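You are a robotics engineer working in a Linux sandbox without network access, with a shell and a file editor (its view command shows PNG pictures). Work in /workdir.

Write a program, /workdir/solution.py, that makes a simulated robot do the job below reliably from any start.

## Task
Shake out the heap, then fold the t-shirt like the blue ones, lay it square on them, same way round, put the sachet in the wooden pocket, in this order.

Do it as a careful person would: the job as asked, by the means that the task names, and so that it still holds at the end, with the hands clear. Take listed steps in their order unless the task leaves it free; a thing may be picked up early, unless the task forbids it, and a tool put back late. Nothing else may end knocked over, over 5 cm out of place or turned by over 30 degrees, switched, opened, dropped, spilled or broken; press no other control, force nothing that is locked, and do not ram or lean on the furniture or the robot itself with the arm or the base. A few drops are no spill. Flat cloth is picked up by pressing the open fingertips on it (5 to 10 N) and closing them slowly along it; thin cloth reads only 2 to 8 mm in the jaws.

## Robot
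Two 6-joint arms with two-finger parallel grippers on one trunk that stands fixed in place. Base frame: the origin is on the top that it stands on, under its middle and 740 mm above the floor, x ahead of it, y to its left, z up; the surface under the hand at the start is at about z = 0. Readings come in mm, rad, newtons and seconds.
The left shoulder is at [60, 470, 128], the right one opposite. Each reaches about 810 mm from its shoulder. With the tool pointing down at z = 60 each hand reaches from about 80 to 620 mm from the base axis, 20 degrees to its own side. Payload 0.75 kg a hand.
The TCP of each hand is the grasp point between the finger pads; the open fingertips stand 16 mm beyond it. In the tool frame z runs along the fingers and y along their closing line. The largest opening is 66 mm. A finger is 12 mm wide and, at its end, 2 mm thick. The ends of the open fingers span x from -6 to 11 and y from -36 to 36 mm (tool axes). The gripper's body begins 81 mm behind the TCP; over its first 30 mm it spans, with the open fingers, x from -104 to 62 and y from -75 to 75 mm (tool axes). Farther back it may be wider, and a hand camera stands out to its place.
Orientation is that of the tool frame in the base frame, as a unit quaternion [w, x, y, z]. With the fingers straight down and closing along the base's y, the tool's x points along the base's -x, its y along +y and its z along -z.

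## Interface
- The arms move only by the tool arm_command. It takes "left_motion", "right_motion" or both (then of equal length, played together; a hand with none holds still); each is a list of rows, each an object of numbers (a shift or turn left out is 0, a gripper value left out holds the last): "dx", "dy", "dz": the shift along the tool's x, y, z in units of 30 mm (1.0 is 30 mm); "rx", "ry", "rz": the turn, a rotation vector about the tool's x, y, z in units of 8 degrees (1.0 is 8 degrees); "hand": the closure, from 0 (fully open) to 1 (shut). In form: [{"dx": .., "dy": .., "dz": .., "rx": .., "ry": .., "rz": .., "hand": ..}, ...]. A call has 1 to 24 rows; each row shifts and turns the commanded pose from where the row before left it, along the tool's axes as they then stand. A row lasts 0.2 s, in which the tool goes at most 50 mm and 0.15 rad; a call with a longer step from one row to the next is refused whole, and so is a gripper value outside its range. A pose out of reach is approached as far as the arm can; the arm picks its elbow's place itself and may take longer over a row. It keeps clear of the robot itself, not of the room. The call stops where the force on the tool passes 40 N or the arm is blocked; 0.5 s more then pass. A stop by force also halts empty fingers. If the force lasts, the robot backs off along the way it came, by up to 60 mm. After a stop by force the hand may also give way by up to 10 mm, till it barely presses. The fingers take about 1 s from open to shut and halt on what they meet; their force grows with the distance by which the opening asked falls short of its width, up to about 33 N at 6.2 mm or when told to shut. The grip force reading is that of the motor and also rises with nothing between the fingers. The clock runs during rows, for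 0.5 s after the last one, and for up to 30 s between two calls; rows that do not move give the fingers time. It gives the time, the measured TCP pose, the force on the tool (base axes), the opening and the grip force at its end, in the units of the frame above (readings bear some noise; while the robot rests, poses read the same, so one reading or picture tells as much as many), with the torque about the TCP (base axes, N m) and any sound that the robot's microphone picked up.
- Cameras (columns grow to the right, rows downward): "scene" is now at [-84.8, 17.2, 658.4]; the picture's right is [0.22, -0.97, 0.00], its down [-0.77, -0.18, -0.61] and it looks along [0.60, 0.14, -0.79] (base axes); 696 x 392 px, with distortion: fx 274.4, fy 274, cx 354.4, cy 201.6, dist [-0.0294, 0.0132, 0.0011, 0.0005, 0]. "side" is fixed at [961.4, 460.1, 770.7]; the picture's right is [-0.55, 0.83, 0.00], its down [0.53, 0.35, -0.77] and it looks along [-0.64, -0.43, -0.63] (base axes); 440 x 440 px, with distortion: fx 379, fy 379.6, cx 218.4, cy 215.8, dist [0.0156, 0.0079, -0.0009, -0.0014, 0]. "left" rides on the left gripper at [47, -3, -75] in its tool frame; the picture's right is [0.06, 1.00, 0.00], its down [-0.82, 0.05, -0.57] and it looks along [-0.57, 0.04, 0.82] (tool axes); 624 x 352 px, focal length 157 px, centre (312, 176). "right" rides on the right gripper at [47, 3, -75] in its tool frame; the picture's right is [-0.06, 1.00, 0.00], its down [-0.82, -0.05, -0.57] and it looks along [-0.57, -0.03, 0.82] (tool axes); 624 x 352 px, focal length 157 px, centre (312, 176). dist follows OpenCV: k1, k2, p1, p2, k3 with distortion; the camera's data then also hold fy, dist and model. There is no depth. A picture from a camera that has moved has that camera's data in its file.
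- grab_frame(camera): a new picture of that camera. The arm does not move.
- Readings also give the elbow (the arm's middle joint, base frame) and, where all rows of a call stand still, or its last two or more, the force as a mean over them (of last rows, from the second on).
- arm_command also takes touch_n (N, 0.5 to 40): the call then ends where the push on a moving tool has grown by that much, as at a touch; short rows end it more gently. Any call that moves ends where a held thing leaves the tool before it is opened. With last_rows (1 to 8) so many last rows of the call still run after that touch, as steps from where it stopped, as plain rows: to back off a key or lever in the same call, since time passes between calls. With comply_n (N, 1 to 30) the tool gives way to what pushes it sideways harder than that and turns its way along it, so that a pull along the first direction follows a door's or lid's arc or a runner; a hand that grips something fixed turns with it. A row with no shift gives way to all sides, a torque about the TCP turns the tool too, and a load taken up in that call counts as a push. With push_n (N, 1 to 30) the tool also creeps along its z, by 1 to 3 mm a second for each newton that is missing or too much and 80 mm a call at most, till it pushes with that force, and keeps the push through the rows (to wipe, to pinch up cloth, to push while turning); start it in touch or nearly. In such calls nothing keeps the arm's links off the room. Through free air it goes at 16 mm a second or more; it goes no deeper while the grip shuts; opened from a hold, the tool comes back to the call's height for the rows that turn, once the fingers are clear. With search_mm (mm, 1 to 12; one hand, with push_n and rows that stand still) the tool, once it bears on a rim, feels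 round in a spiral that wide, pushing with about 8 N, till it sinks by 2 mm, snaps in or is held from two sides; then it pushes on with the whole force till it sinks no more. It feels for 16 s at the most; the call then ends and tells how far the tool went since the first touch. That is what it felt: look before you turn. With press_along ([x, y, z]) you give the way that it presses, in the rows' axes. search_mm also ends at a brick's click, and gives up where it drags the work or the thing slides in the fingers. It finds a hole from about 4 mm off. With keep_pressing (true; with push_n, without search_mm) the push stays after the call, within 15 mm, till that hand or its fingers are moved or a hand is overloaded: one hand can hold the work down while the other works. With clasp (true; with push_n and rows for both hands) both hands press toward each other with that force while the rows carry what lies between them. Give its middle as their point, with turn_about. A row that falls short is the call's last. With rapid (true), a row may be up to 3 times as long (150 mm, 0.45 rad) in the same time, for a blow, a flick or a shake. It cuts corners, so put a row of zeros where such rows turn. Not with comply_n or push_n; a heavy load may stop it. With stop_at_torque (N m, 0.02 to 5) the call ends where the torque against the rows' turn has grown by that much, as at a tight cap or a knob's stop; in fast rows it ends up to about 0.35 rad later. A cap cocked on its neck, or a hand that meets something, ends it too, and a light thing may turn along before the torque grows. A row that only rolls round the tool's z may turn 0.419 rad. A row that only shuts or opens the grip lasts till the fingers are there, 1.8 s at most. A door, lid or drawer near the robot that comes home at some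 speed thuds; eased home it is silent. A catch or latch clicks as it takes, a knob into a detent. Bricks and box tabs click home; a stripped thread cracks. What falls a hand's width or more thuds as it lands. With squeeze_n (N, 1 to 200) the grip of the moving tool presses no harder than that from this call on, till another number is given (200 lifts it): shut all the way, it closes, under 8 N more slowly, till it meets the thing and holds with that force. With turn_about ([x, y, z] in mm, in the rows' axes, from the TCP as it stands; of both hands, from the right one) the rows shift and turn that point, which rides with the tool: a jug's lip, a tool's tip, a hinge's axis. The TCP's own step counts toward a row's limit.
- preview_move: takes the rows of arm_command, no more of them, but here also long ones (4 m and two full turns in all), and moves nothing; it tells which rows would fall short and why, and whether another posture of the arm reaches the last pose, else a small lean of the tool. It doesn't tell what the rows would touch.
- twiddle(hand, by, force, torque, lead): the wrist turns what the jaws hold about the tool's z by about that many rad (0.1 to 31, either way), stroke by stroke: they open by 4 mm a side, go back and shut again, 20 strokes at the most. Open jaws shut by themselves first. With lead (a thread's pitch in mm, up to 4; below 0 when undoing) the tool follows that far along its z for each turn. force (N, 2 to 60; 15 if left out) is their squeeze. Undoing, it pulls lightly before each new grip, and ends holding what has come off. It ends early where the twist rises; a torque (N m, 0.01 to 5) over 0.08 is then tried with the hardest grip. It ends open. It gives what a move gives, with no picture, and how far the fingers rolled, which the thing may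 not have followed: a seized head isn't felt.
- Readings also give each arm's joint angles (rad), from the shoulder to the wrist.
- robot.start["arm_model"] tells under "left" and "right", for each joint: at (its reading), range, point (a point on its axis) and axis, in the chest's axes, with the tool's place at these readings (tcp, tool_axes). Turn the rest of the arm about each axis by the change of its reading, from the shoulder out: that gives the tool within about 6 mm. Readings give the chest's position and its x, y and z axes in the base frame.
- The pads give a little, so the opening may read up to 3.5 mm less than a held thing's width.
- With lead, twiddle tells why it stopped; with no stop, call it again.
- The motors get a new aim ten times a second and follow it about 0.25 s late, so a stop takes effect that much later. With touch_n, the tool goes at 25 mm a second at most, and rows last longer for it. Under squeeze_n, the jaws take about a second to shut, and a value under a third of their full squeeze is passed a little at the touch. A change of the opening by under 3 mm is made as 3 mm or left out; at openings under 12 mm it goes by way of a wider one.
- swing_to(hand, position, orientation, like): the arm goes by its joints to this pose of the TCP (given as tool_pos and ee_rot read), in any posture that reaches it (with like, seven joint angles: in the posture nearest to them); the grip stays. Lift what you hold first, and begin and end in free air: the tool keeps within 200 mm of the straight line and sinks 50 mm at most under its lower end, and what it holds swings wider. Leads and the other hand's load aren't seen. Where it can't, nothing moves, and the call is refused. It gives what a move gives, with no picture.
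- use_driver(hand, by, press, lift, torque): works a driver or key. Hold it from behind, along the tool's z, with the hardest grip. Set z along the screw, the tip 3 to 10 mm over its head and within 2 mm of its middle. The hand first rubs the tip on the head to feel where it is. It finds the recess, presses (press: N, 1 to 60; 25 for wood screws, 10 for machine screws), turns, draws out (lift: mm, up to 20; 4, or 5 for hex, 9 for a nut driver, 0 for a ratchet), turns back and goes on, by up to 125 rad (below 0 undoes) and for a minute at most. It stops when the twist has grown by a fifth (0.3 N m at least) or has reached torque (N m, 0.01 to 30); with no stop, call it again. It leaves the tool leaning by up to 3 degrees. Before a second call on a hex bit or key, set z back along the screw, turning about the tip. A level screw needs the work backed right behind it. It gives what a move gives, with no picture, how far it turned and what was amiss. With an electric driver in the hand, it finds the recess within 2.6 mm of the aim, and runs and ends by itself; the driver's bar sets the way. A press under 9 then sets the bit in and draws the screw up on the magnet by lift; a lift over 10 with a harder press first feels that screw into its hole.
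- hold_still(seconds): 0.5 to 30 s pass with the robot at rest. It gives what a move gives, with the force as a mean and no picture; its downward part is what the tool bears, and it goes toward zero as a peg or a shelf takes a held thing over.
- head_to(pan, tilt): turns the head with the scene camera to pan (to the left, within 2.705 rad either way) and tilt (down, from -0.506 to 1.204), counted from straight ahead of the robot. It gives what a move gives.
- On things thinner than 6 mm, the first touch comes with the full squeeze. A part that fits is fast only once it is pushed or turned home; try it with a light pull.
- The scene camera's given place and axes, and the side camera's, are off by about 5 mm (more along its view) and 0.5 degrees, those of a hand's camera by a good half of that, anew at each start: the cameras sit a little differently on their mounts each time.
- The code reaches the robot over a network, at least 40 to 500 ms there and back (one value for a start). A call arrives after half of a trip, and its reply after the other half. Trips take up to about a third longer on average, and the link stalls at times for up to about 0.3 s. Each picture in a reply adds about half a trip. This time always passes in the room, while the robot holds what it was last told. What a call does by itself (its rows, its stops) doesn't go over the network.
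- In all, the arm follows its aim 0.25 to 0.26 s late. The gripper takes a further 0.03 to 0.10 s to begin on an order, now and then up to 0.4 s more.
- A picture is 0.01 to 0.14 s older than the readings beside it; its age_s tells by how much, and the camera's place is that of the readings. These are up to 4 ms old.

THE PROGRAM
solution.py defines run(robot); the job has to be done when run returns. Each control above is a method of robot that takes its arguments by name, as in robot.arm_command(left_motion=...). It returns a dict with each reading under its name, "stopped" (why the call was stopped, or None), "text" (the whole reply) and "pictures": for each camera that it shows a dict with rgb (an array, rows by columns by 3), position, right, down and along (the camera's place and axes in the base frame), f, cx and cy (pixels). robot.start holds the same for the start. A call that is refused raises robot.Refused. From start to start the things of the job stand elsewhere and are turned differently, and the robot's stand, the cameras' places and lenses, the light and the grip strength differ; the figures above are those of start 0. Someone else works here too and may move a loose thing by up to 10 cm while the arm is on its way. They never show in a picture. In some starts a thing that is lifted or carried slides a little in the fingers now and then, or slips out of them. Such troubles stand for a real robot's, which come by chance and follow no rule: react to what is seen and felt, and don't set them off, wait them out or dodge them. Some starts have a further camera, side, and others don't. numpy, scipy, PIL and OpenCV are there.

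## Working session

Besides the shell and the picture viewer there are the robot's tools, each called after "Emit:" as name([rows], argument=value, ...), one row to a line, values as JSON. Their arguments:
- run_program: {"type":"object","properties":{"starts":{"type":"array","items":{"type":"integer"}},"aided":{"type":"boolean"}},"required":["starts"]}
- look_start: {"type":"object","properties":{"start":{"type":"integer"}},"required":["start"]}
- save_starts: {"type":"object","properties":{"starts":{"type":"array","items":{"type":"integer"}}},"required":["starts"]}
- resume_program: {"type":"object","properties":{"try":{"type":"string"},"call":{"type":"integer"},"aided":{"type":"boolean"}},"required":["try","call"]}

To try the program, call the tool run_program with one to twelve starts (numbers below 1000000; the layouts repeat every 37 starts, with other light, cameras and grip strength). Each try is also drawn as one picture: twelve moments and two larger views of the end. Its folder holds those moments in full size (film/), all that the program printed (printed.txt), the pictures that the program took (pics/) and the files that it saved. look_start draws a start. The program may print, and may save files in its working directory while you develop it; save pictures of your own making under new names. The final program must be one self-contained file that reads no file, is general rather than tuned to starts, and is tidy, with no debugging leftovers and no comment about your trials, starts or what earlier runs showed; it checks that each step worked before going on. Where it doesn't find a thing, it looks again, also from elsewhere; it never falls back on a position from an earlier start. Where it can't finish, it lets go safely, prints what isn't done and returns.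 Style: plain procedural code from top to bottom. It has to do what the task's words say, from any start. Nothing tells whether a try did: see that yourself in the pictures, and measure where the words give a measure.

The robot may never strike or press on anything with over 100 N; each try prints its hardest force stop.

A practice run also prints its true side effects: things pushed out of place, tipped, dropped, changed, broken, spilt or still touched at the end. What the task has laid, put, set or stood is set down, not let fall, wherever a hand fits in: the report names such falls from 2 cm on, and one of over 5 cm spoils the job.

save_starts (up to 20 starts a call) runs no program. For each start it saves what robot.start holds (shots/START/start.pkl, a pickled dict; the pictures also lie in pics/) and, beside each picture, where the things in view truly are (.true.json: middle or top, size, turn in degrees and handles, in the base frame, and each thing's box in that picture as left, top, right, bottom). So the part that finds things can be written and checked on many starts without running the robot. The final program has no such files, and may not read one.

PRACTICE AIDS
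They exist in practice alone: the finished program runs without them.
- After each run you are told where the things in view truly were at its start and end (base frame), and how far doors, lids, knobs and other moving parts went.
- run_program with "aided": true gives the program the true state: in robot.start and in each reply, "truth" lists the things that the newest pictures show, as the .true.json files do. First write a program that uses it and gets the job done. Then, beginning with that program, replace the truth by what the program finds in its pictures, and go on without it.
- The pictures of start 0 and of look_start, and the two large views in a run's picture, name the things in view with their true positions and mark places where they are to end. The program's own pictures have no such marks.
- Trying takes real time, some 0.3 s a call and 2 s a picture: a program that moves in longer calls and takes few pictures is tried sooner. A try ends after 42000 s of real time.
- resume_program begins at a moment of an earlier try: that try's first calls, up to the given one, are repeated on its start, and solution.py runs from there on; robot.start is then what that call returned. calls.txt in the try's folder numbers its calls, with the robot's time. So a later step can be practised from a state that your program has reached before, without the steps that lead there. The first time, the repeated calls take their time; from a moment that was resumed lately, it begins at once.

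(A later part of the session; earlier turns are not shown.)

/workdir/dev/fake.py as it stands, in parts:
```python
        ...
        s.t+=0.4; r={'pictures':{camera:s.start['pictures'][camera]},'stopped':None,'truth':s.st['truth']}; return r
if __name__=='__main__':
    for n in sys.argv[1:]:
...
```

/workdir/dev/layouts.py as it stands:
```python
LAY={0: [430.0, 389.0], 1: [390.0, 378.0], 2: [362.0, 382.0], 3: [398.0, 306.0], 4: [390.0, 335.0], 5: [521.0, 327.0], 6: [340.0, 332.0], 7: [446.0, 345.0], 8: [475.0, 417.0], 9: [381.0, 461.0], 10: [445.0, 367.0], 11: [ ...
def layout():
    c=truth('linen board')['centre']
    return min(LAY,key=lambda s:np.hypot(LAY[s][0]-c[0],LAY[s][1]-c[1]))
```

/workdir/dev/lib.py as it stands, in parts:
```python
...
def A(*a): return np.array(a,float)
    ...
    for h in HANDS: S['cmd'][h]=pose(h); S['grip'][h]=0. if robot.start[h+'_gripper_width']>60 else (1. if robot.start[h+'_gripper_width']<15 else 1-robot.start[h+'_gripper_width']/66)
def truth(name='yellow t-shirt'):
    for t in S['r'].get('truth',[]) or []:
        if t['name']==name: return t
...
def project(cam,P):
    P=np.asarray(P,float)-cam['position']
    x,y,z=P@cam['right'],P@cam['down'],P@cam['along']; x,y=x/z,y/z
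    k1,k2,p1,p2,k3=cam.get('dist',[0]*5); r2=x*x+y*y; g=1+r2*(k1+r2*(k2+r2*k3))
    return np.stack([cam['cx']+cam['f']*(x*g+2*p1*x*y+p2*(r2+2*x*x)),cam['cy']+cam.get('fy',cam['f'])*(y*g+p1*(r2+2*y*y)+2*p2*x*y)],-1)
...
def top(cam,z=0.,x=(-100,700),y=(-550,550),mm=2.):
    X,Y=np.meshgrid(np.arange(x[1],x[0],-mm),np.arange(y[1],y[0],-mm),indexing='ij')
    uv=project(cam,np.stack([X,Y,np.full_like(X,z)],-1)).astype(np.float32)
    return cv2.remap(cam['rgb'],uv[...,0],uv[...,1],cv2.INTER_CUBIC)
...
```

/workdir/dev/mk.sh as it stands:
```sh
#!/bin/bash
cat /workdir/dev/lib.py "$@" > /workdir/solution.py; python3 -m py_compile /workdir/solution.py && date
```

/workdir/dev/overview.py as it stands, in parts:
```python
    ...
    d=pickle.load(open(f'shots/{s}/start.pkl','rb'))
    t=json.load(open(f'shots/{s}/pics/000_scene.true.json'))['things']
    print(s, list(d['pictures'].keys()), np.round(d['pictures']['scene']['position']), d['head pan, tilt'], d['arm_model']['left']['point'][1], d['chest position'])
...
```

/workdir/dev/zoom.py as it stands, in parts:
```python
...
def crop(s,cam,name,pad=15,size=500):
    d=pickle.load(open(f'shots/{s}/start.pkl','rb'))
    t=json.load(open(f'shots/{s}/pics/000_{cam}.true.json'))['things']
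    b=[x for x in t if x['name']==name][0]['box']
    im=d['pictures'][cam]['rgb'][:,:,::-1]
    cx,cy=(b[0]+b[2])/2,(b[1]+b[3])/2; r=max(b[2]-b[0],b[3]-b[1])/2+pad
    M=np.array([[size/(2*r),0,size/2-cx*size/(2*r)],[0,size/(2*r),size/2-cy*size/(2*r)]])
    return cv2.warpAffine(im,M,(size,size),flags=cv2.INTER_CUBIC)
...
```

```bash
cd /workdir; cat > dev/tv.py <<'E'
"""tv.py [-s size] [-c cams] [-k last] runs... : one row per run; scene pictures as top views"""
import sys, glob, json, os, argparse, numpy as np, cv2
sys.path.insert(0,'/workdir/dev')
from lib import *
def load(f):
    c=json.load(open(f[:-4]+'.json')); c={k:(np.array(v,float) if isinstance(v,list) else v) for k,v in c.items()}
    c['rgb']=cv2.imread(f)[:,:,::-1].copy(); return c
if __name__=='__main__':
    ap=argparse.ArgumentParser(); ap.add_argument('-s',type=int,default=330); ap.add_argument('-c',default='scene,side'); ap.add_argument('-k',default=':'); ap.add_argument('-o',default='view/m.png'); ap.add_argument('-w',type=int,default=99)
    ap.add_argument('-b',default='20,680,-420,420'); ap.add_argument('--raw',action='store_true'); ap.add_argument('runs',nargs='+'); a=ap.parse_args()
    b=list(map(float,a.b.split(','))); rows=[]
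    for r in a.runs:
        fs=[f for f in sorted(glob.glob(f'{r}/pics/*.png')) if '/000_' not in f and f[:-4].split('_')[-1] in a.c.split(',')]
        fs=eval(f'fs[{a.k}]') if ':' in a.k else [fs[int(i)] for i in a.k.split(',') if -len(fs)<=int(i)<len(fs)]
        row=[]
        for f in fs:
            c=load(f); im=top(c,5,(b[0],b[1]),(b[2],b[3]),(b[1]-b[0])/a.s) if 'scene' in f and not a.raw and c['along'][2]<-0.7 else c['rgb']
            im=cv2.resize(im,(int(im.shape[1]*a.s/im.shape[0]),a.s),interpolation=cv2.INTER_AREA)[:,:,::-1].copy()
            cv2.putText(im,r.rstrip('/').split('start')[-1]+':'+os.path.basename(f)[:3],(4,16),0,0.55,(0,0,255),2); row.append(im)
        for i in range(0,len(row),a.w): rows.append(np.hstack(row[i:i+a.w]))
    if len(rows)>4 and max(r.shape[1] for r in rows)<1000:
        W=max(r.shape[1] for r in rows); k=2000//W; rows=[np.pad(r,((0,0),(0,W-r.shape[1]),(0,0))) for r in rows]; rows=[np.hstack(rows[i:i+k]) for i in range(0,len(rows),k)]
    W=max(r.shape[1] for r in rows)
    cv2.imwrite(a.o,np.vstack([np.pad(r,((0,0),(0,W-r.shape[1]),(0,0))) for r in rows]))
E
python3 dev/tv.py -s 300 runs/006_start17 runs/006_start4 runs/006_start32 runs/006_start15; for s in 17 4 32 15; do grep -v "^{" runs/006_start$s/printed.txt | head -17 | cut -c1-170; done
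```

```text
layout 17 variant 0
[press] t=5.1 stop=None
    l p=[320.2 143.5  18.8] err=[ 5.6 -6.8 20.3] ang=[-2.3 -1.7  0.5] F=[-1.3, 1.7, 17.1] w=40.0 g=0.4
    r p=[346.7 -43.5  21.5] err=[ 3.6  4.2 23. ] ang=[ 1.4 -1.  -0.3] F=[-6.0, -7.3, 18.8] w=40.0 g=0.2
[pinch] t=7.7 stop=None
    l p=[318.2 140.9  18.8] err=[ 3.6 -9.4 20.3] ang=[-2.6 -2.   0. ] F=[-2.9, -1.0, 19.0] w=3.2 g=23.9
    r p=[345.5 -37.8  21.9] err=[ 2.4  9.9 23.4] ang=[ 2.6 -1.6  0.1] F=[-1.8, 1.2, 16.3] w=4.0 g=23.7
[up] t=11.3 stop=None
    l p=[146.  169.6 419.8] err=[ 0.5 -5.7 -9.4] ang=[ 1.2 -0.2  0. ] F=[0.8, -2.0, -3.2] w=3.1 g=23.7
    r p=[ 142.9 -259.8  423.8] err=[-2.6 -0.5 -5.4] ang=[-0.3 -0.2 -0.3] F=[-1.1, 2.2, -2.9] w=3.6 g=23.6
[shaken] t=13.8 stop=None
    l p=[141.4 176.9 424.6] err=[-4.1  1.6 -4.6] ang=[-0.1 -0.6  0.3] F=[1.0, 0.5, -5.0] w=3.1 g=24.1
    r p=[ 141.6 -266.5  427.6] err=[-3.9 -7.2 -1.6] ang=[ 0.6 -0.5 -0.1] F=[-0.1, 0.2, -4.6] w=3.6 g=24.0
[laid] t=17.8 stop=None
    l p=[411.4 168.2  42.4] err=[-4.3  0.   2.9] ang=[-0.1  0.2 -0.5] F=[-4.7, 2.6, 1.2] w=3.1 g=23.6
    r p=[ 412.2 -248.7   42.7] err=[-3.5  3.5  3.2] ang=[0.6 0.2 0.6] F=[-4.0, -0.8, 0.0] w=3.6 g=24.3
   STOPPED stopped in row 13 (right hand): the force on the tool passed its limit at 53 N (the readings are from after the stop); the commanded pose is now the measured o
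layout 4 variant 1
[press] t=5.0 stop=None
    l p=[195.2  71.3  22.2] err=[  4.6 -12.8  23.7] ang=[-3.3 -1.3  0.1] F=[-1.0, 3.2, 19.7] w=30.0 g=0.0
    r p=[351.5 -26.1  24.4] err=[ 6.5  9.1 25.9] ang=[ 2.6 -1.6 -0.5] F=[-0.8, -2.0, 17.1] w=30.0 g=0.0
[pinch] t=10.6 stop=None
    l p=[192.7  69.5  22. ] err=[  2.1 -14.6  23.5] ang=[-3.6 -1.4 -0.4] F=[-4.6, 2.6, 24.7] w=2.7 g=11.9
    r p=[349.  -23.2  23.6] err=[ 4.  12.  25.1] ang=[ 3.1 -1.7 -0. ] F=[-1.5, 0.9, 17.2] w=3.0 g=7.6
[up] t=14.1 stop=None
    l p=[145.6 170.8 421.5] err=[ 0.1 -1.5 -7.7] ang=[ 0.9 -0.4  0.2] F=[0.4, -0.6, -4.2] w=2.3 g=11.0
    r p=[ 145.9 -283.7  425.2] err=[ 0.4 -1.4 -4. ] ang=[-0.2  0.1 -0.2] F=[0.0, 2.3, -4.4] w=2.7 g=6.7
[shaken] t=16.3 stop=None
    l p=[140.5 179.9 429.5] err=[-5.   7.6  0.3] ang=[-0.4 -0.6  0.1] F=[0.3, 0.8, -4.7] w=2.3 g=10.3
    r p=[ 138.9 -290.5  430.6] err=[-6.6 -8.2  1.4] ang=[ 0.8 -0.7  0.1] F=[-1.6, -1.3, -4.9] w=2.7 g=6.8
[laid] t=19.4 stop=None
    l p=[411.1 163.1  41.3] err=[-4.6 -2.1  1.8] ang=[-0.5 -0.  -0.3] F=[-4.5, 2.6, 0.6] w=2.3 g=10.5
    r p=[ 410.3 -273.2   42.7] err=[-5.4  2.   3.2] ang=[0.8 0.3 0.3] F=[-3.5, -1.7, -0.6] w=2.7 g=6.3
[press] t=27.9 stop=None
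layout 32 variant 2
[press] t=4.3 stop=None
    l p=[400.4 108.3  16.8] err=[ 5.6 -6.2 18.3] ang=[-2.  -1.5  0.3] F=[-0.3, 0.9, 13.2] w=30.1 g=0.2
    r p=[478.8 -61.1  26.4] err=[ 6.1  7.2 27.9] ang=[ 2.1 -2.1 -0.2] F=[-1.0, -0.8, 15.8] w=29.8 g=0.0
[pinch] t=10.5 stop=None
    l p=[397.1 103.5  17.5] err=[  2.3 -11.   19. ] ang=[-2.2 -1.3 -0.3] F=[-4.8, 0.5, 12.5] w=5.3 g=4.2
    r p=[476.1 -56.8  26.2] err=[ 3.4 11.5 27.7] ang=[ 2.8 -2.1  0.3] F=[-2.4, 2.9, 19.2] w=5.3 g=4.6
   STOPPED stopped in row 15 (left hand): the held thing left the tool; the commanded pose is now the measured one
[up] t=14.9 stop=stopped in row 15 (left hand): the held thing left the tool; the commanded pose is now the measured one
    l p=[143.4 232.3 426. ] err=[0. 0. 0.] ang=[0. 0. 0.] F=[-1.3, 0.2, 0.5] w=0.0 g=18.7
    r p=[ 142.7 -242.2  425. ] err=[0. 0. 0.] ang=[0. 0. 0.] F=[0.0, -1.1, -0.9] w=1.9 g=23.9
[shaken] t=17.1 stop=None
    l p=[145.3 233.  424.5] err=[ 1.9  0.7 -1.5] ang=[-0.   0.   0.1] F=[-1.3, 1.4, -4.3] w=0.0 g=18.9
    r p=[ 141.9 -241.3  426.3] err=[-0.8  0.9  1.3] ang=[-0.  -0.1  0.1] F=[-2.1, -1.4, -5.4] w=1.9 g=24.0
[laid] t=19.8 stop=None
    l p=[421.9 227.7  41.4] err=[-3.8  3.5 -3.1] ang=[ 0.2  0.7 -0.3] F=[-3.4, 1.5, -0.1] w=0.0 g=18.9
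    r p=[ 419.5 -231.4   43.5] err=[-6.2  4.8 -1. ] ang=[-0.1  0.7  0.4] F=[-4.3, -2.2, 1.0] w=1.9 g=23.8
layout 15 variant 3
[press] t=4.6 stop=None
    l p=[287.1 114.2  21. ] err=[ 5.9 -8.9 22.5] ang=[-2.8 -1.5  0.4] F=[-1.9, 2.2, 19.3] w=40.0 g=0.1
    r p=[352.7 -60.3  17.8] err=[ 3.8  4.7 19.3] ang=[ 1.9 -1.3 -0.3] F=[-0.2, -2.4, 13.3] w=40.0 g=0.1
[pinch] t=11.4 stop=None
    l p=[287.3 113.   20.6] err=[  6.1 -10.1  22.1] ang=[-3.1 -2.1 -0. ] F=[-1.5, 0.9, 22.0] w=5.8 g=22.9
    r p=[350.1 -56.7  18.2] err=[ 1.2  8.3 19.7] ang=[ 2.3 -1.4 -0. ] F=[-2.7, -0.2, 12.7] w=6.1 g=10.8
[up] t=14.8 stop=None
    l p=[143.6 167.1 417.5] err=[ -1.9  -7.2 -11.7] ang=[ 1.2 -0.  -0.3] F=[0.5, -10.4, -2.6] w=5.1 g=21.0
    r p=[ 143.4 -273.5  423.7] err=[-2.1  6.8 -5.5] ang=[-0.2  0.9  0.4] F=[0.7, 10.4, -2.3] w=3.5 g=32.1
[shaken] t=16.9 stop=None
    l p=[141.8 173.8 425.2] err=[-3.7 -0.5 -4. ] ang=[-0.2 -0.2 -0.5] F=[-0.3, -10.5, -5.1] w=4.8 g=20.6
    r p=[ 139.9 -280.1  431.8] err=[-5.6  0.2  2.6] ang=[0.9 0.4 0.7] F=[-1.2, 12.3, -4.2] w=3.5 g=33.4
[laid] t=19.6 stop=None
    l p=[414.2 159.8  52.2] err=[-11.5  -7.4   7.7] ang=[-0.7 -0.3 -1.3] F=[-3.2, -5.2, 0.4] w=4.8 g=20.8
    r p=[ 413.2 -263.8   54.6] err=[-12.5   9.4  10.1] ang=[1.2 0.2 1. ] F=[-3.0, 7.1, -0.1] w=3.5 g=32.7
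[press] t=27.8 stop=None
```

View /workdir/view/m.png

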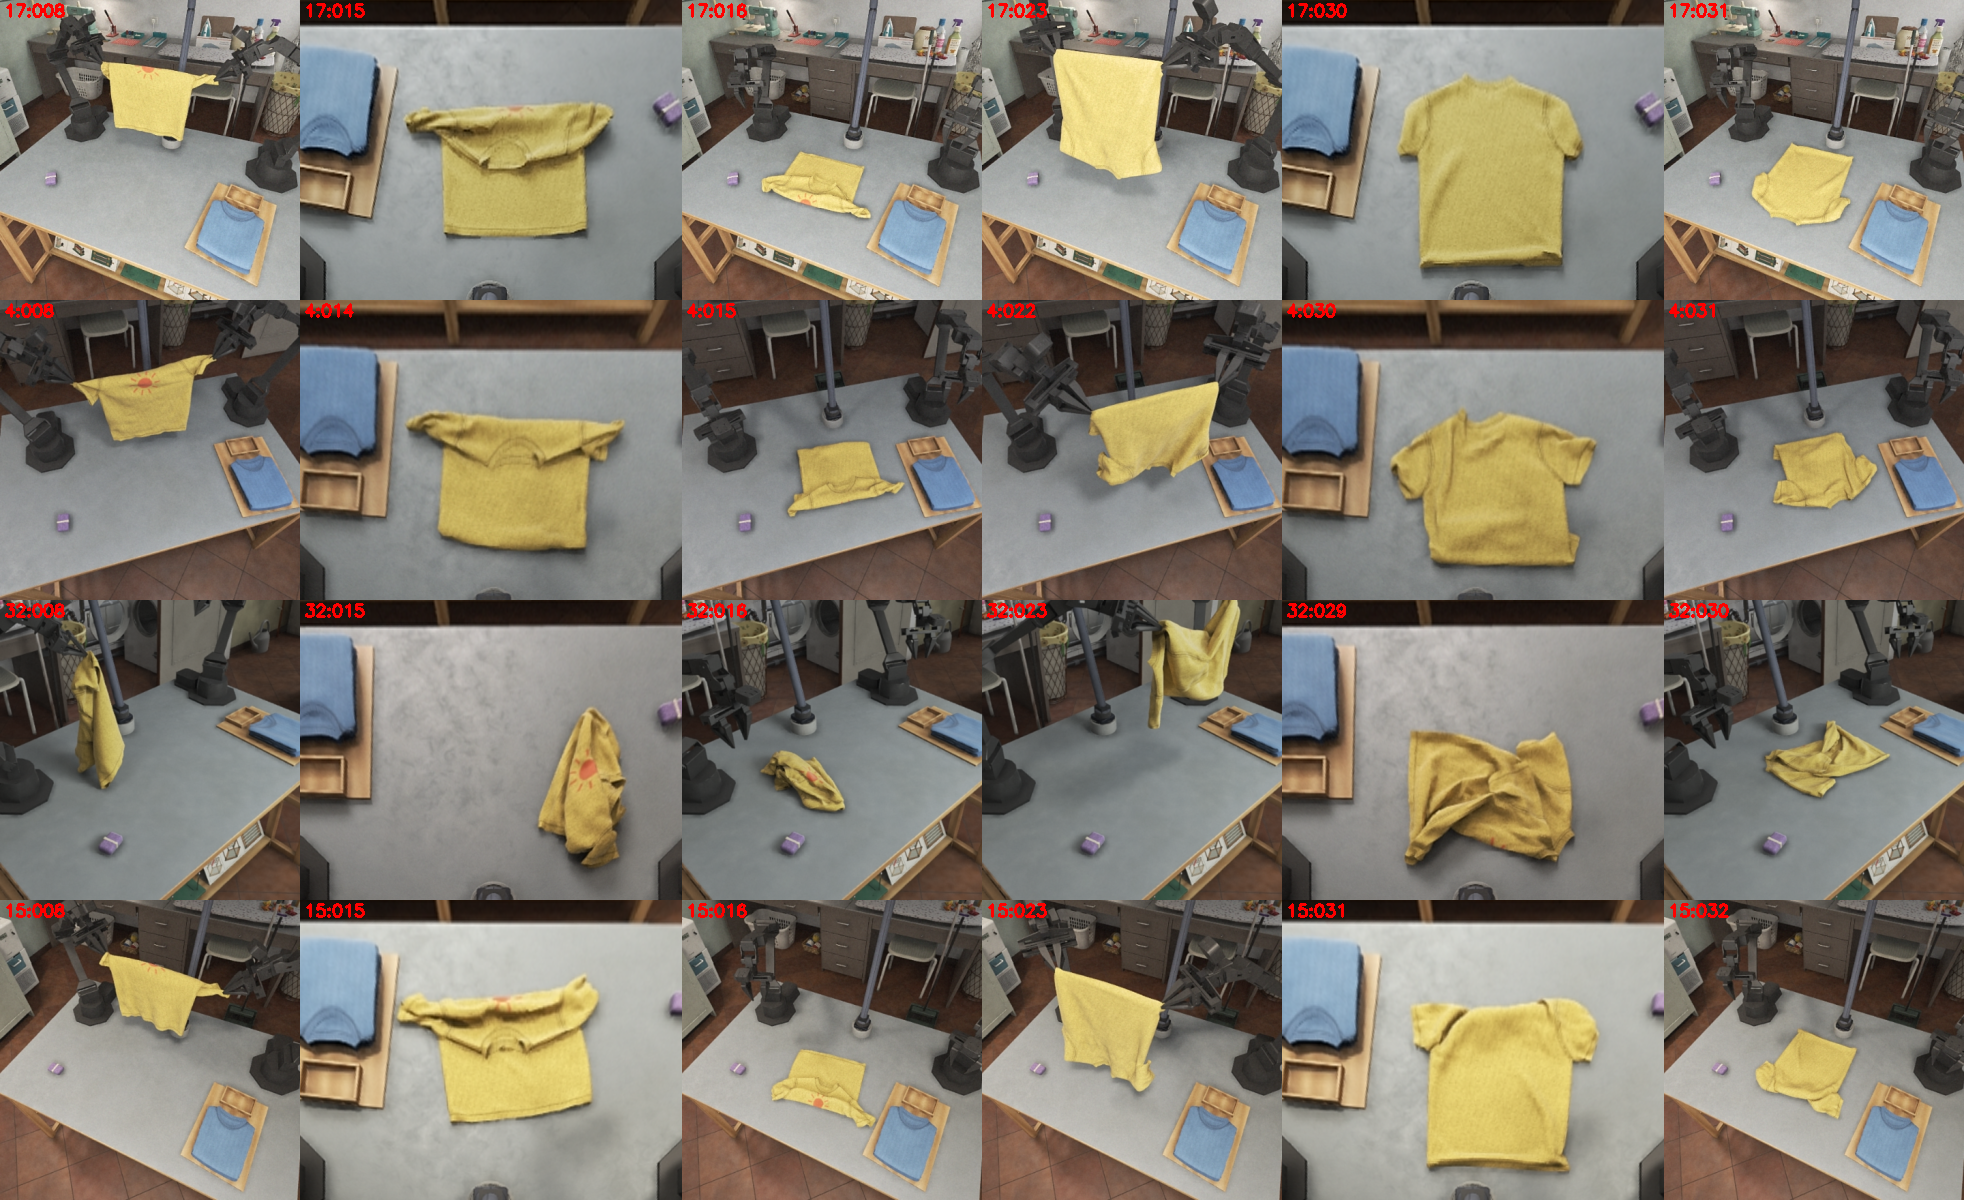

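```bash
cd /workdir
python3 - <<'E'
import sys; sys.path.insert(0,'dev')
from tv import *
ims=[]
for f in ['runs/006_start17/pics/030_scene.png','runs/006_start4/pics/030_scene.png','runs/006_start15/pics/031_scene.png']:
    c=load(f); im=top(c,4,(50,570),(-310,230),0.8)[:,:,::-1].copy()
    for x in range(100,570,100): cv2.line(im,(0,int((570-x)/.8)),(12,int((570-x)/.8)),(0,0,255),1); cv2.putText(im,str(x),(14,int((570-x)/.8)+4),0,0.4,(0,0,255),1)
    for y in range(-300,230,100): cv2.line(im,(int((230-y)/.8),0),(int((230-y)/.8),12),(0,0,255),1); cv2.putText(im,str(y),(int((230-y)/.8)-10,24),0,0.4,(0,0,255),1)
    ims.append(im)
cv2.imwrite('view/m.png',np.hstack(ims))
E
```

```text
(no output)
```

View /workdir/view/m.png

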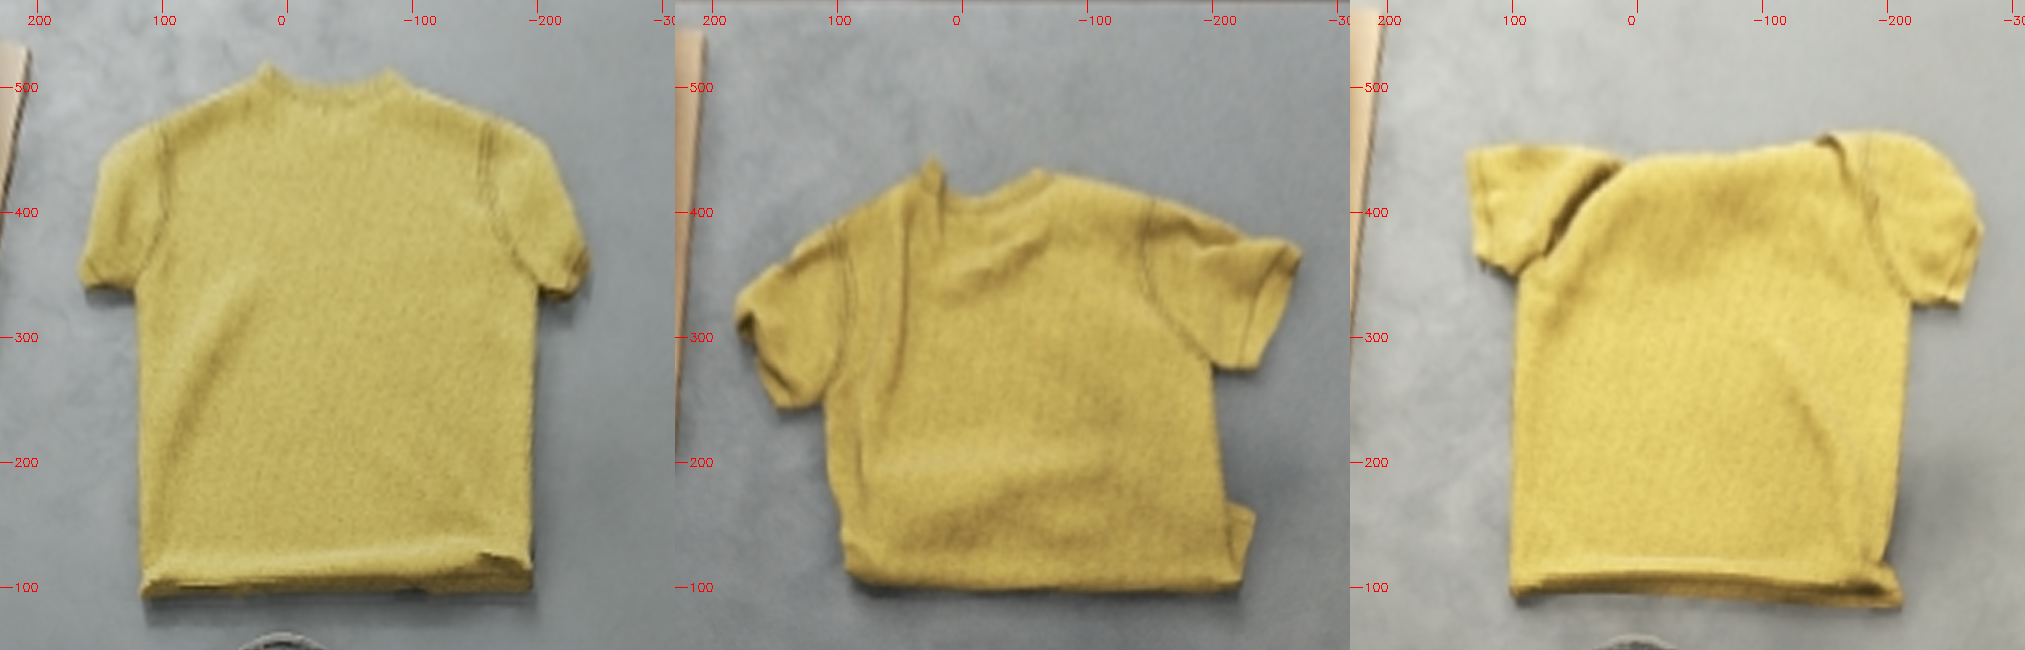

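```bash
cd /workdir; cat > dev/col.py <<'E'
import sys,pickle,json; sys.path.insert(0,'dev')
from lib import *
W=600; plot=np.full((W,2*W,3),255,np.uint8); tiles=[]
for s in range(37):
    d=pickle.load(open(f'shots/{s}/start.pkl','rb')); T={t['name']:t for t in json.load(open(f'shots/{s}/pics/000_scene.true.json'))['things'][::-1]}
    for cn in ('scene',):
        c=d['pictures'][cn]; im=c['rgb'].astype(float)
        def samp(P):
            uv=project(c,P).round().astype(int); k=(uv[:,0]>=0)&(uv[:,0]<im.shape[1])&(uv[:,1]>=0)&(uv[:,1]<im.shape[0]); return im[uv[k,1],uv[k,0]]
        rng=np.random.default_rng(0); n=300
        tab=samp(np.c_[rng.uniform(100,450,2000),rng.uniform(-300,150,2000),np.zeros(2000)]); g=np.median(tab,0); 
        def box(t,sx,sy,z,ox=0):
            a=np.radians(t['yaw']); p=np.array(t.get('centre',t.get('top')))[:2]; u=rng.uniform(-1,1,(n,2))*[sx,sy]+[ox,0]
            return samp(np.c_[p[0]+u[:,0]*np.cos(a)-u[:,1]*np.sin(a),p[1]+u[:,0]*np.sin(a)+u[:,1]*np.cos(a),np.full(n,z)])
        y=dict(T['yellow t-shirt'],yaw=0)
        for px,col in ((tab[:n],(128,128,128)),(box(y,50,50,40),(0,200,220)),(box(T['wooden pocket'],100,35,8),(20,60,160)),(box(T['folded blue t-shirt'],80,100,45),(255,100,0)),(box(T['sachet'],28,17,22),(200,0,200))):
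            px=px[px.sum(1)>100]/g; l=np.log(px+0.02)
            for a,b,v in zip(l[:,0]-l[:,1],l[:,1]-l[:,2],l.mean(1)):
                cv2.circle(plot,(int(W/2+a*400),int(W*0.75-b*300)),1,col,-1)
        print(s,np.round(g),end='; ')
    t=top(d['pictures']['scene'],0,(-300,900),(-750,750),5)[:,:,::-1].copy(); cv2.putText(t,str(s),(5,20),0,.7,(0,0,255),2)
    cv2.line(t,(0,80),(300,80),(0,255,0),1); tiles.append(t)
cv2.line(plot,(W//2,0),(W//2,W),(0,0,0));cv2.line(plot,(0,int(W*.75)),(W,int(W*.75)),(0,0,0))
cv2.imwrite('view/c.png',plot[:,:W])
tiles+= [tiles[0]*0]*5
cv2.imwrite('view/m.png',np.vstack([np.hstack(tiles[i:i+7]) for i in range(0,42,7)]))
E
python3 dev/col.py
```

```text
0 [212. 215. 215.]; 1 [146. 141. 133.]; 2 [186. 181. 168.]; 3 [135. 129. 117.]; 4 [141. 142. 134.]; 5 [167. 170. 168.]; 6 [140. 138. 121.]; 7 [146. 134. 115.]; 8 [153. 149. 141.]; 9 [176. 183. 175.]; 10 [115. 111. 106.]; 11 [168. 173. 168.]; 12 [140. 138. 126.]; 13 [197. 189. 178.]; 14 [184. 193. 193.]; 15 [173. 171. 154.]; 16 [158. 158. 147.]; 17 [145. 149. 143.]; 18 [171. 170. 163.]; 19 [130. 127. 122.]; 20 [176. 170. 158.]; 21 [172. 168. 165.]; 22 [149. 148. 141.]; 23 [179. 175. 165.]; 24 [156. 154. 152.]; 25 [169. 171. 163.]; 26 [153. 146. 134.]; 27 [142. 141. 133.]; 28 [143. 146. 142.]; 29 [140. 140. 134.]; 30 [166. 154. 146.]; 31 [128. 124. 109.]; 32 [133. 131. 127.]; 33 [171. 164. 150.]; 34 [151. 142. 129.]; 35 [147. 143. 134.]; 36 [143. 144. 130.]; 
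```

View /workdir/view/c.png

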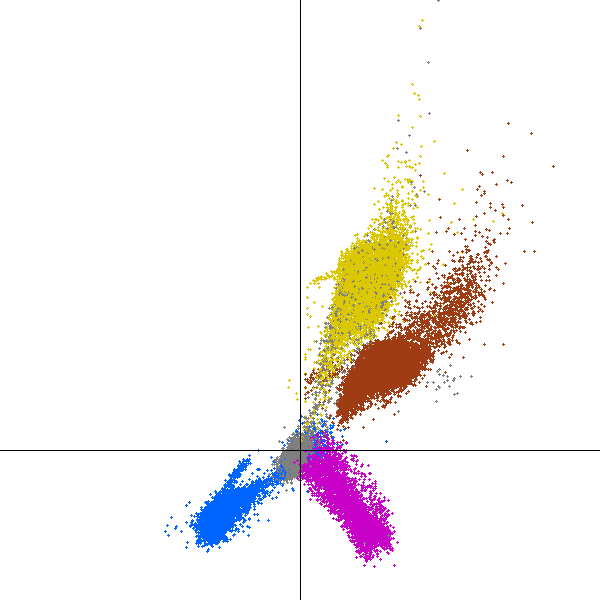

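View /workdir/view/m.png

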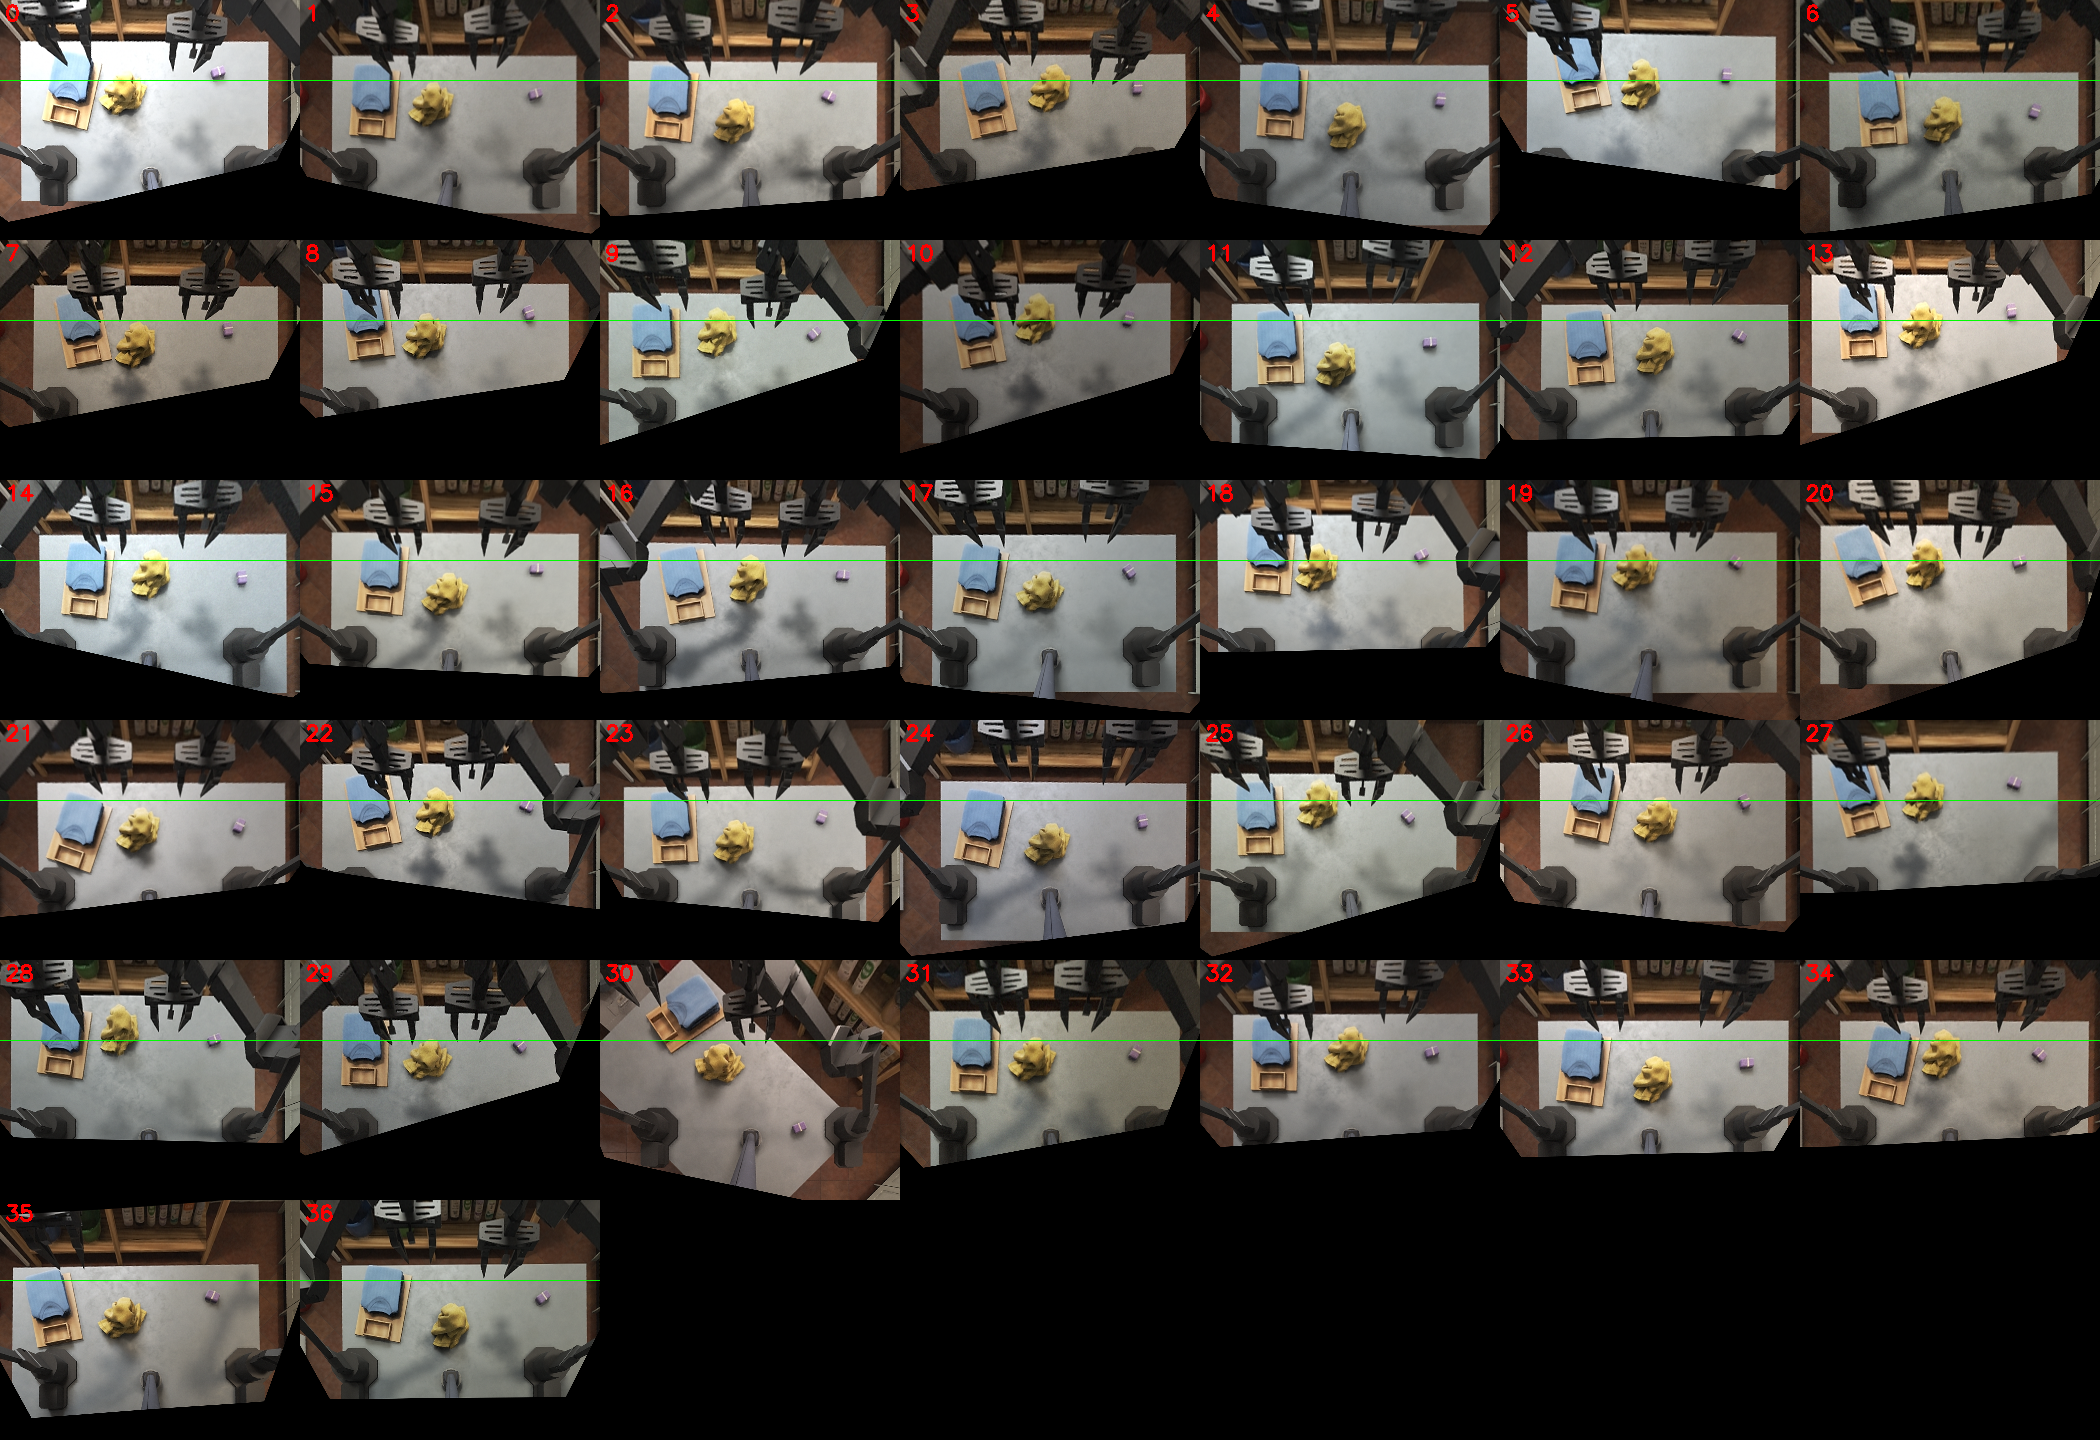

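```bash
cd /workdir; cat > dev/vision.py <<'E'
from scipy import ndimage, optimize
CELL=2.0
ORIGIN=A(-100,-700)
GRID=np.stack(np.meshgrid(np.arange(-100,880,CELL),np.arange(-700,700,CELL)),-1)
PILE=A(229,189); PILE_TOP=50.
SHIRT_LENGTH,SHIRT_HALF=425.,158.
def perp(v): return A(-v[1],v[0])
def heading(v): return float(np.degrees(np.arctan2(v[1],v[0])))
def along(deg): return A(np.cos(np.radians(deg)),np.sin(np.radians(deg)))
def lift(xy,z): xy=np.asarray(xy,float); return np.concatenate([xy[...,:2],np.full(xy.shape[:-1]+(1,),float(z))],-1)
def cells(P): return (np.asarray(P,float)[...,:2]-ORIGIN)/CELL
def sample(img,P):
    c=cells(P); return ndimage.map_coordinates(img.astype(np.float32),[c[...,1],c[...,0]],order=1)
def disc(mm): n=2*int(round(mm/CELL))+1; return cv2.getStructuringElement(cv2.MORPH_ELLIPSE,(n,n))
def plan_view(cam,z):
    P=lift(GRID,z); uv=project(cam,P).astype(np.float32)
    d=P-cam['position']; uv[d@cam['along']<0.3*np.linalg.norm(d,axis=-1)]=-9
    return cv2.remap(cv2.GaussianBlur(cam['rgb'].astype(np.float32),(0,0),0.6),uv[...,0],uv[...,1],cv2.INTER_LINEAR)
def table_grey(cam):
    if 'grey' not in cam:
        px=plan_view(cam,0)[(np.abs(GRID[...,0]-300)<220)&(np.abs(GRID[...,1])<520)]
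        px=px[(px.min(1)>45)&(px.max(1)<1.35*px.min(1))]
        cam['grey']=np.median(px[px[:,1]>=np.percentile(px[:,1],35)],0) if len(px)>200 else A(150,150,145)
    return cam['grey']
def colours(cam,z):
    l=np.log(plan_view(cam,z)/table_grey(cam)+0.02)
    a,b,v=l[...,0]-l[...,1],l[...,1]-l[...,2],np.exp(l.max(-1))
    lit=v>0.16
    return {'yellow':lit&(b>0.24)&(b>2.15*a),
            'wood':(v>0.3)&(a>0.07)&(b>0.08)&(b<=2.15*a),
            'blue':lit&(a<-0.11)&(b<-0.08),
            'purple':lit&(a>0.05)&(b<-0.07)&(a-b>0.17),
            'grey':(v>0.33)&(np.abs(a+0.01)<0.1)&(np.abs(b)<0.17),
            'seen':v>0.03,'light':v,'red':lit&(a>0.42)&(b<1.2*a)}
def blob(mask,least=400.,close=3):
    m=cv2.morphologyEx(mask.astype(np.uint8),cv2.MORPH_CLOSE,disc(close))
    m=cv2.morphologyEx(m,cv2.MORPH_OPEN,disc(4))
    lab,n=ndimage.label(m)
    if n==0: return None
    size=np.bincount(lab.ravel())[1:]
    return ndimage.binary_fill_holes(lab==1+size.argmax()) if size.max()*CELL**2>=least else None
def outline(mask,step=3.):
    c=max(cv2.findContours(mask.astype(np.uint8),cv2.RETR_EXTERNAL,cv2.CHAIN_APPROX_NONE)[0],key=len)[:,0]*CELL+ORIGIN
    if cv2.contourArea(c.astype(np.float32),True)<0: c=c[::-1]
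    c=ndimage.gaussian_filter1d(c,1.2,axis=0,mode='wrap'); c=np.vstack([c,c[:1]])
    s=np.r_[0,np.cumsum(np.linalg.norm(np.diff(c,axis=0),axis=1))]; t=np.arange(0,s[-1],step)
    return np.c_[np.interp(t,s,c[:,0]),np.interp(t,s,c[:,1])]
def find_table(cam):
    c=colours(cam,0)
    m=cv2.morphologyEx((c['grey']|c['yellow']).astype(np.uint8),cv2.MORPH_CLOSE,disc(4))
    m=blob(cv2.morphologyEx(m,cv2.MORPH_OPEN,disc(20)))
    hull=cv2.convexHull(cells(outline(m)).round().astype(np.int32))
    return cv2.fillConvexPoly(np.zeros(m.shape,np.uint8),hull,1)>0
def signed_distance(mask):
    return (ndimage.distance_transform_edt(~mask)-ndimage.distance_transform_edt(mask)+np.where(mask,0.5,-0.5))*CELL
def place(P,x): return x[:2]+P[...,:1]*along(x[2])+P[...,1:2]*perp(along(x[2]))
def shadow(cam,P,z):
    """where points P appear on the level z"""
    o=cam['position']; return (o+(P-o)*((z-o[2])/(P[...,2:]-o[2])))[...,:2]
def fit_solid(cam,mask,z,solid,guesses,spread=3.):
    """pose (x, y, heading) at which a convex solid casts the outline of mask, drawn on level z"""
    edge=outline(mask,3.)
    def misfit(x):
        h=shadow(cam,np.c_[place(solid,x),solid[:,2]],z); h=h[cv2.convexHull(h.astype(np.float32),returnPoints=False)[:,0]]
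        n=np.roll(h,-1,0)-h; n=np.c_[n[:,1],-n[:,0]]/np.linalg.norm(n,axis=1)[:,None]
        return (edge@n.T-(h*n).sum(1)).max(1)
    best=min((optimize.least_squares(misfit,g,loss='cauchy',f_scale=spread,max_nfev=25) for g in guesses),key=lambda r:r.cost)
    return best.x,float(np.median(np.abs(best.fun)))
def block(half,z0,z1): return np.array([[a*half[0],b*half[1],z] for a in(-1,1) for b in(-1,1) for z in(z0,z1)],float)
def folded_solid(z0,z1):
    rim=[(112,92),(-88,93),(-113,48)]
    return np.array([[a,s*b,z] for a,b in rim for s in(-1,1) for z in(z0,z1)],float)
def find_sachet(cam,table):
    m=blob(colours(cam,11)['purple']&table,900,close=9)
    if m is None: return None
    c=GRID[m].mean(0); x,err=fit_solid(cam,m,11,block((31,20),4,19),[A(*c,a) for a in(0,45,90,135)])
    return x if err<4 else None
def find_board(cam,table):
    c=colours(cam,6); near=cv2.dilate(table.astype(np.uint8),disc(4))>0
    blue=blob(colours(cam,30)['blue']&near,5000)
    if blue is None: return None
    near&=np.linalg.norm(GRID-GRID[blue].mean(0),axis=-1)<300
    return c,near,blue
def find_pile(cam,table):
    """pose of the pile: its middle and the heading from its collar to its far end"""
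    blue=blob(colours(cam,30)['blue']&(cv2.dilate(table.astype(np.uint8),disc(50))>0),20000)
    if blue is None: return None
    mid=GRID[blue].mean(0)
    wood=blob(colours(cam,6)['wood']&table&(np.linalg.norm(GRID-mid,axis=-1)<260),5000)
    if wood is None: return None
    a=heading(mid-GRID[wood].mean(0))
    x,err=fit_solid(cam,blue,30,folded_solid(12,46),[A(*mid,a+d) for d in(-20,0,20)])
    return x if err<5 else None
def find_shirt(cam,table,z=4):
    c=colours(cam,z); room=cv2.dilate(table.astype(np.uint8),disc(10))>0
    y=c['yellow']&room
    return blob(y|(c['red']&(cv2.dilate(y.astype(np.uint8),disc(8))>0)&table&~c['wood']),8000)
E
cat > dev/t1.py <<'E'
import sys,pickle,json,time; sys.path.insert(0,'dev')
exec(open('dev/lib.py').read()); exec(open('dev/vision.py').read())
tiles=[];E=[]
for s in range(37):
    d=pickle.load(open(f'shots/{s}/start.pkl','rb')); TT=json.load(open(f'shots/{s}/pics/000_scene.true.json'))['things']; T={t['name']:t for t in sorted(TT,key=lambda t:t.get('centre',[0,0,0])[2])}
    cam=d['pictures']['scene']; t0=time.process_time(); tb=find_table(cam); sa=find_sachet(cam,tb); pi=find_pile(cam,tb); sh=find_shirt(cam,tb); t1=time.process_time()-t0
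    f=lambda x,t,o,m: None if x is None else np.round(np.r_[x[:2]-t['centre'][:2],(x[2]-t['yaw']+o+m/2)%m-m/2],1)
    print(s,'sachet',f(sa,T['sachet'],0,180),'pile',f(pi,T['folded blue t-shirt'],90,360),round(t1,2))
    im=plan_view(cam,4).clip(0,255).astype(np.uint8)[:,:,::-1].copy()
    for m,col in ((tb,(0,255,0)),(sh,(0,0,255))): cv2.polylines(im,[cells(outline(m)).round().astype(np.int32)],True,col,2)
    tiles.append(cv2.resize(np.ascontiguousarray(im.transpose(1,0,2)[::-1,::-1]),None,fx=.4,fy=.4,interpolation=cv2.INTER_AREA))
tiles+= [tiles[0]*0]*5
cv2.imwrite('view/m.png',np.vstack([np.hstack(tiles[i:i+7]) for i in range(0,42,7)]))
E
python3 dev/t1.py
```

```text
0 sachet [10.1 -0.8  8.8] pile None 0.56
1 sachet [-6.6  6.6 11. ] pile None 0.54
2 sachet [ 7.8  4.9 -5. ] pile None 0.53
3 sachet [-1.6 10.3 -7.2] pile None 0.56
4 sachet [-6.2 -4.1 -5.4] pile None 0.65
5 sachet [-6.5  7.4 -8.5] pile None 0.67
6 sachet [ 5.2 -0.6 -4.8] pile None 0.53
7 sachet [-8.7 -2.5 -5.6] pile None 0.54
8 sachet [-1.9 -5.1 -5.6] pile None 0.55
9 sachet [-2.6  2.1  4.9] pile None 0.54
10 sachet [ 1.4 -9.9 -4.6] pile None 0.54
11 sachet [ 2.8 -4.3  8.7] pile None 0.52
12 sachet [-0.8 -2.1 -2.3] pile None 0.53
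13 sachet [ -1.    3.5 -10.1] pile None 0.53
14 sachet [-0.5  7.6 -5.2] pile None 0.54
15 sachet [  0.2  -1.1 -19.4] pile None 0.52
16 sachet [-4.8  9.7 10.7] pile None 0.49
17 sachet [-1.3  7.5 14.6] pile None 0.51
18 sachet [-2.3 19.4 13.1] pile None 0.51
19 sachet [3.5 9.  0.2] pile None 0.49
20 sachet [-6.   6.2 10.8] pile None 0.49
21 sachet [ 4.6  9.4 -6.1] pile None 0.5
22 sachet [ 1.4 -4.1 -2.2] pile None 0.51
23 sachet [-8.6 10.  -6.7] pile None 0.5
24 sachet [ 4.3  6.4 -3.6] pile None 0.5
25 sachet [-2.   6.  10.6] pile None 0.5
26 sachet [ 4.8  8.6 13.2] pile None 0.51
27 sachet [8.  1.8 0.8] pile None 0.49
28 sachet [-6.3 12.4  8. ] pile None 0.5
29 sachet [-11.   -0.7   7.7] pile None 0.5
30 sachet [ 1.  -2.8  2.6] pile None 0.51
31 sachet [ 9.7 -5.6 -3.3] pile None 0.47
32 sachet [ 2.8 -0.1  7.9] pile None 0.51
33 sachet [12.5  0.1  6.2] pile None 0.49
34 sachet [10.1 -2.3  0.8] pile None 0.49
35 sachet [-3.7 -1.  -1.6] pile None 0.5
36 sachet [1.3 5.  6.1] pile None 0.54
```

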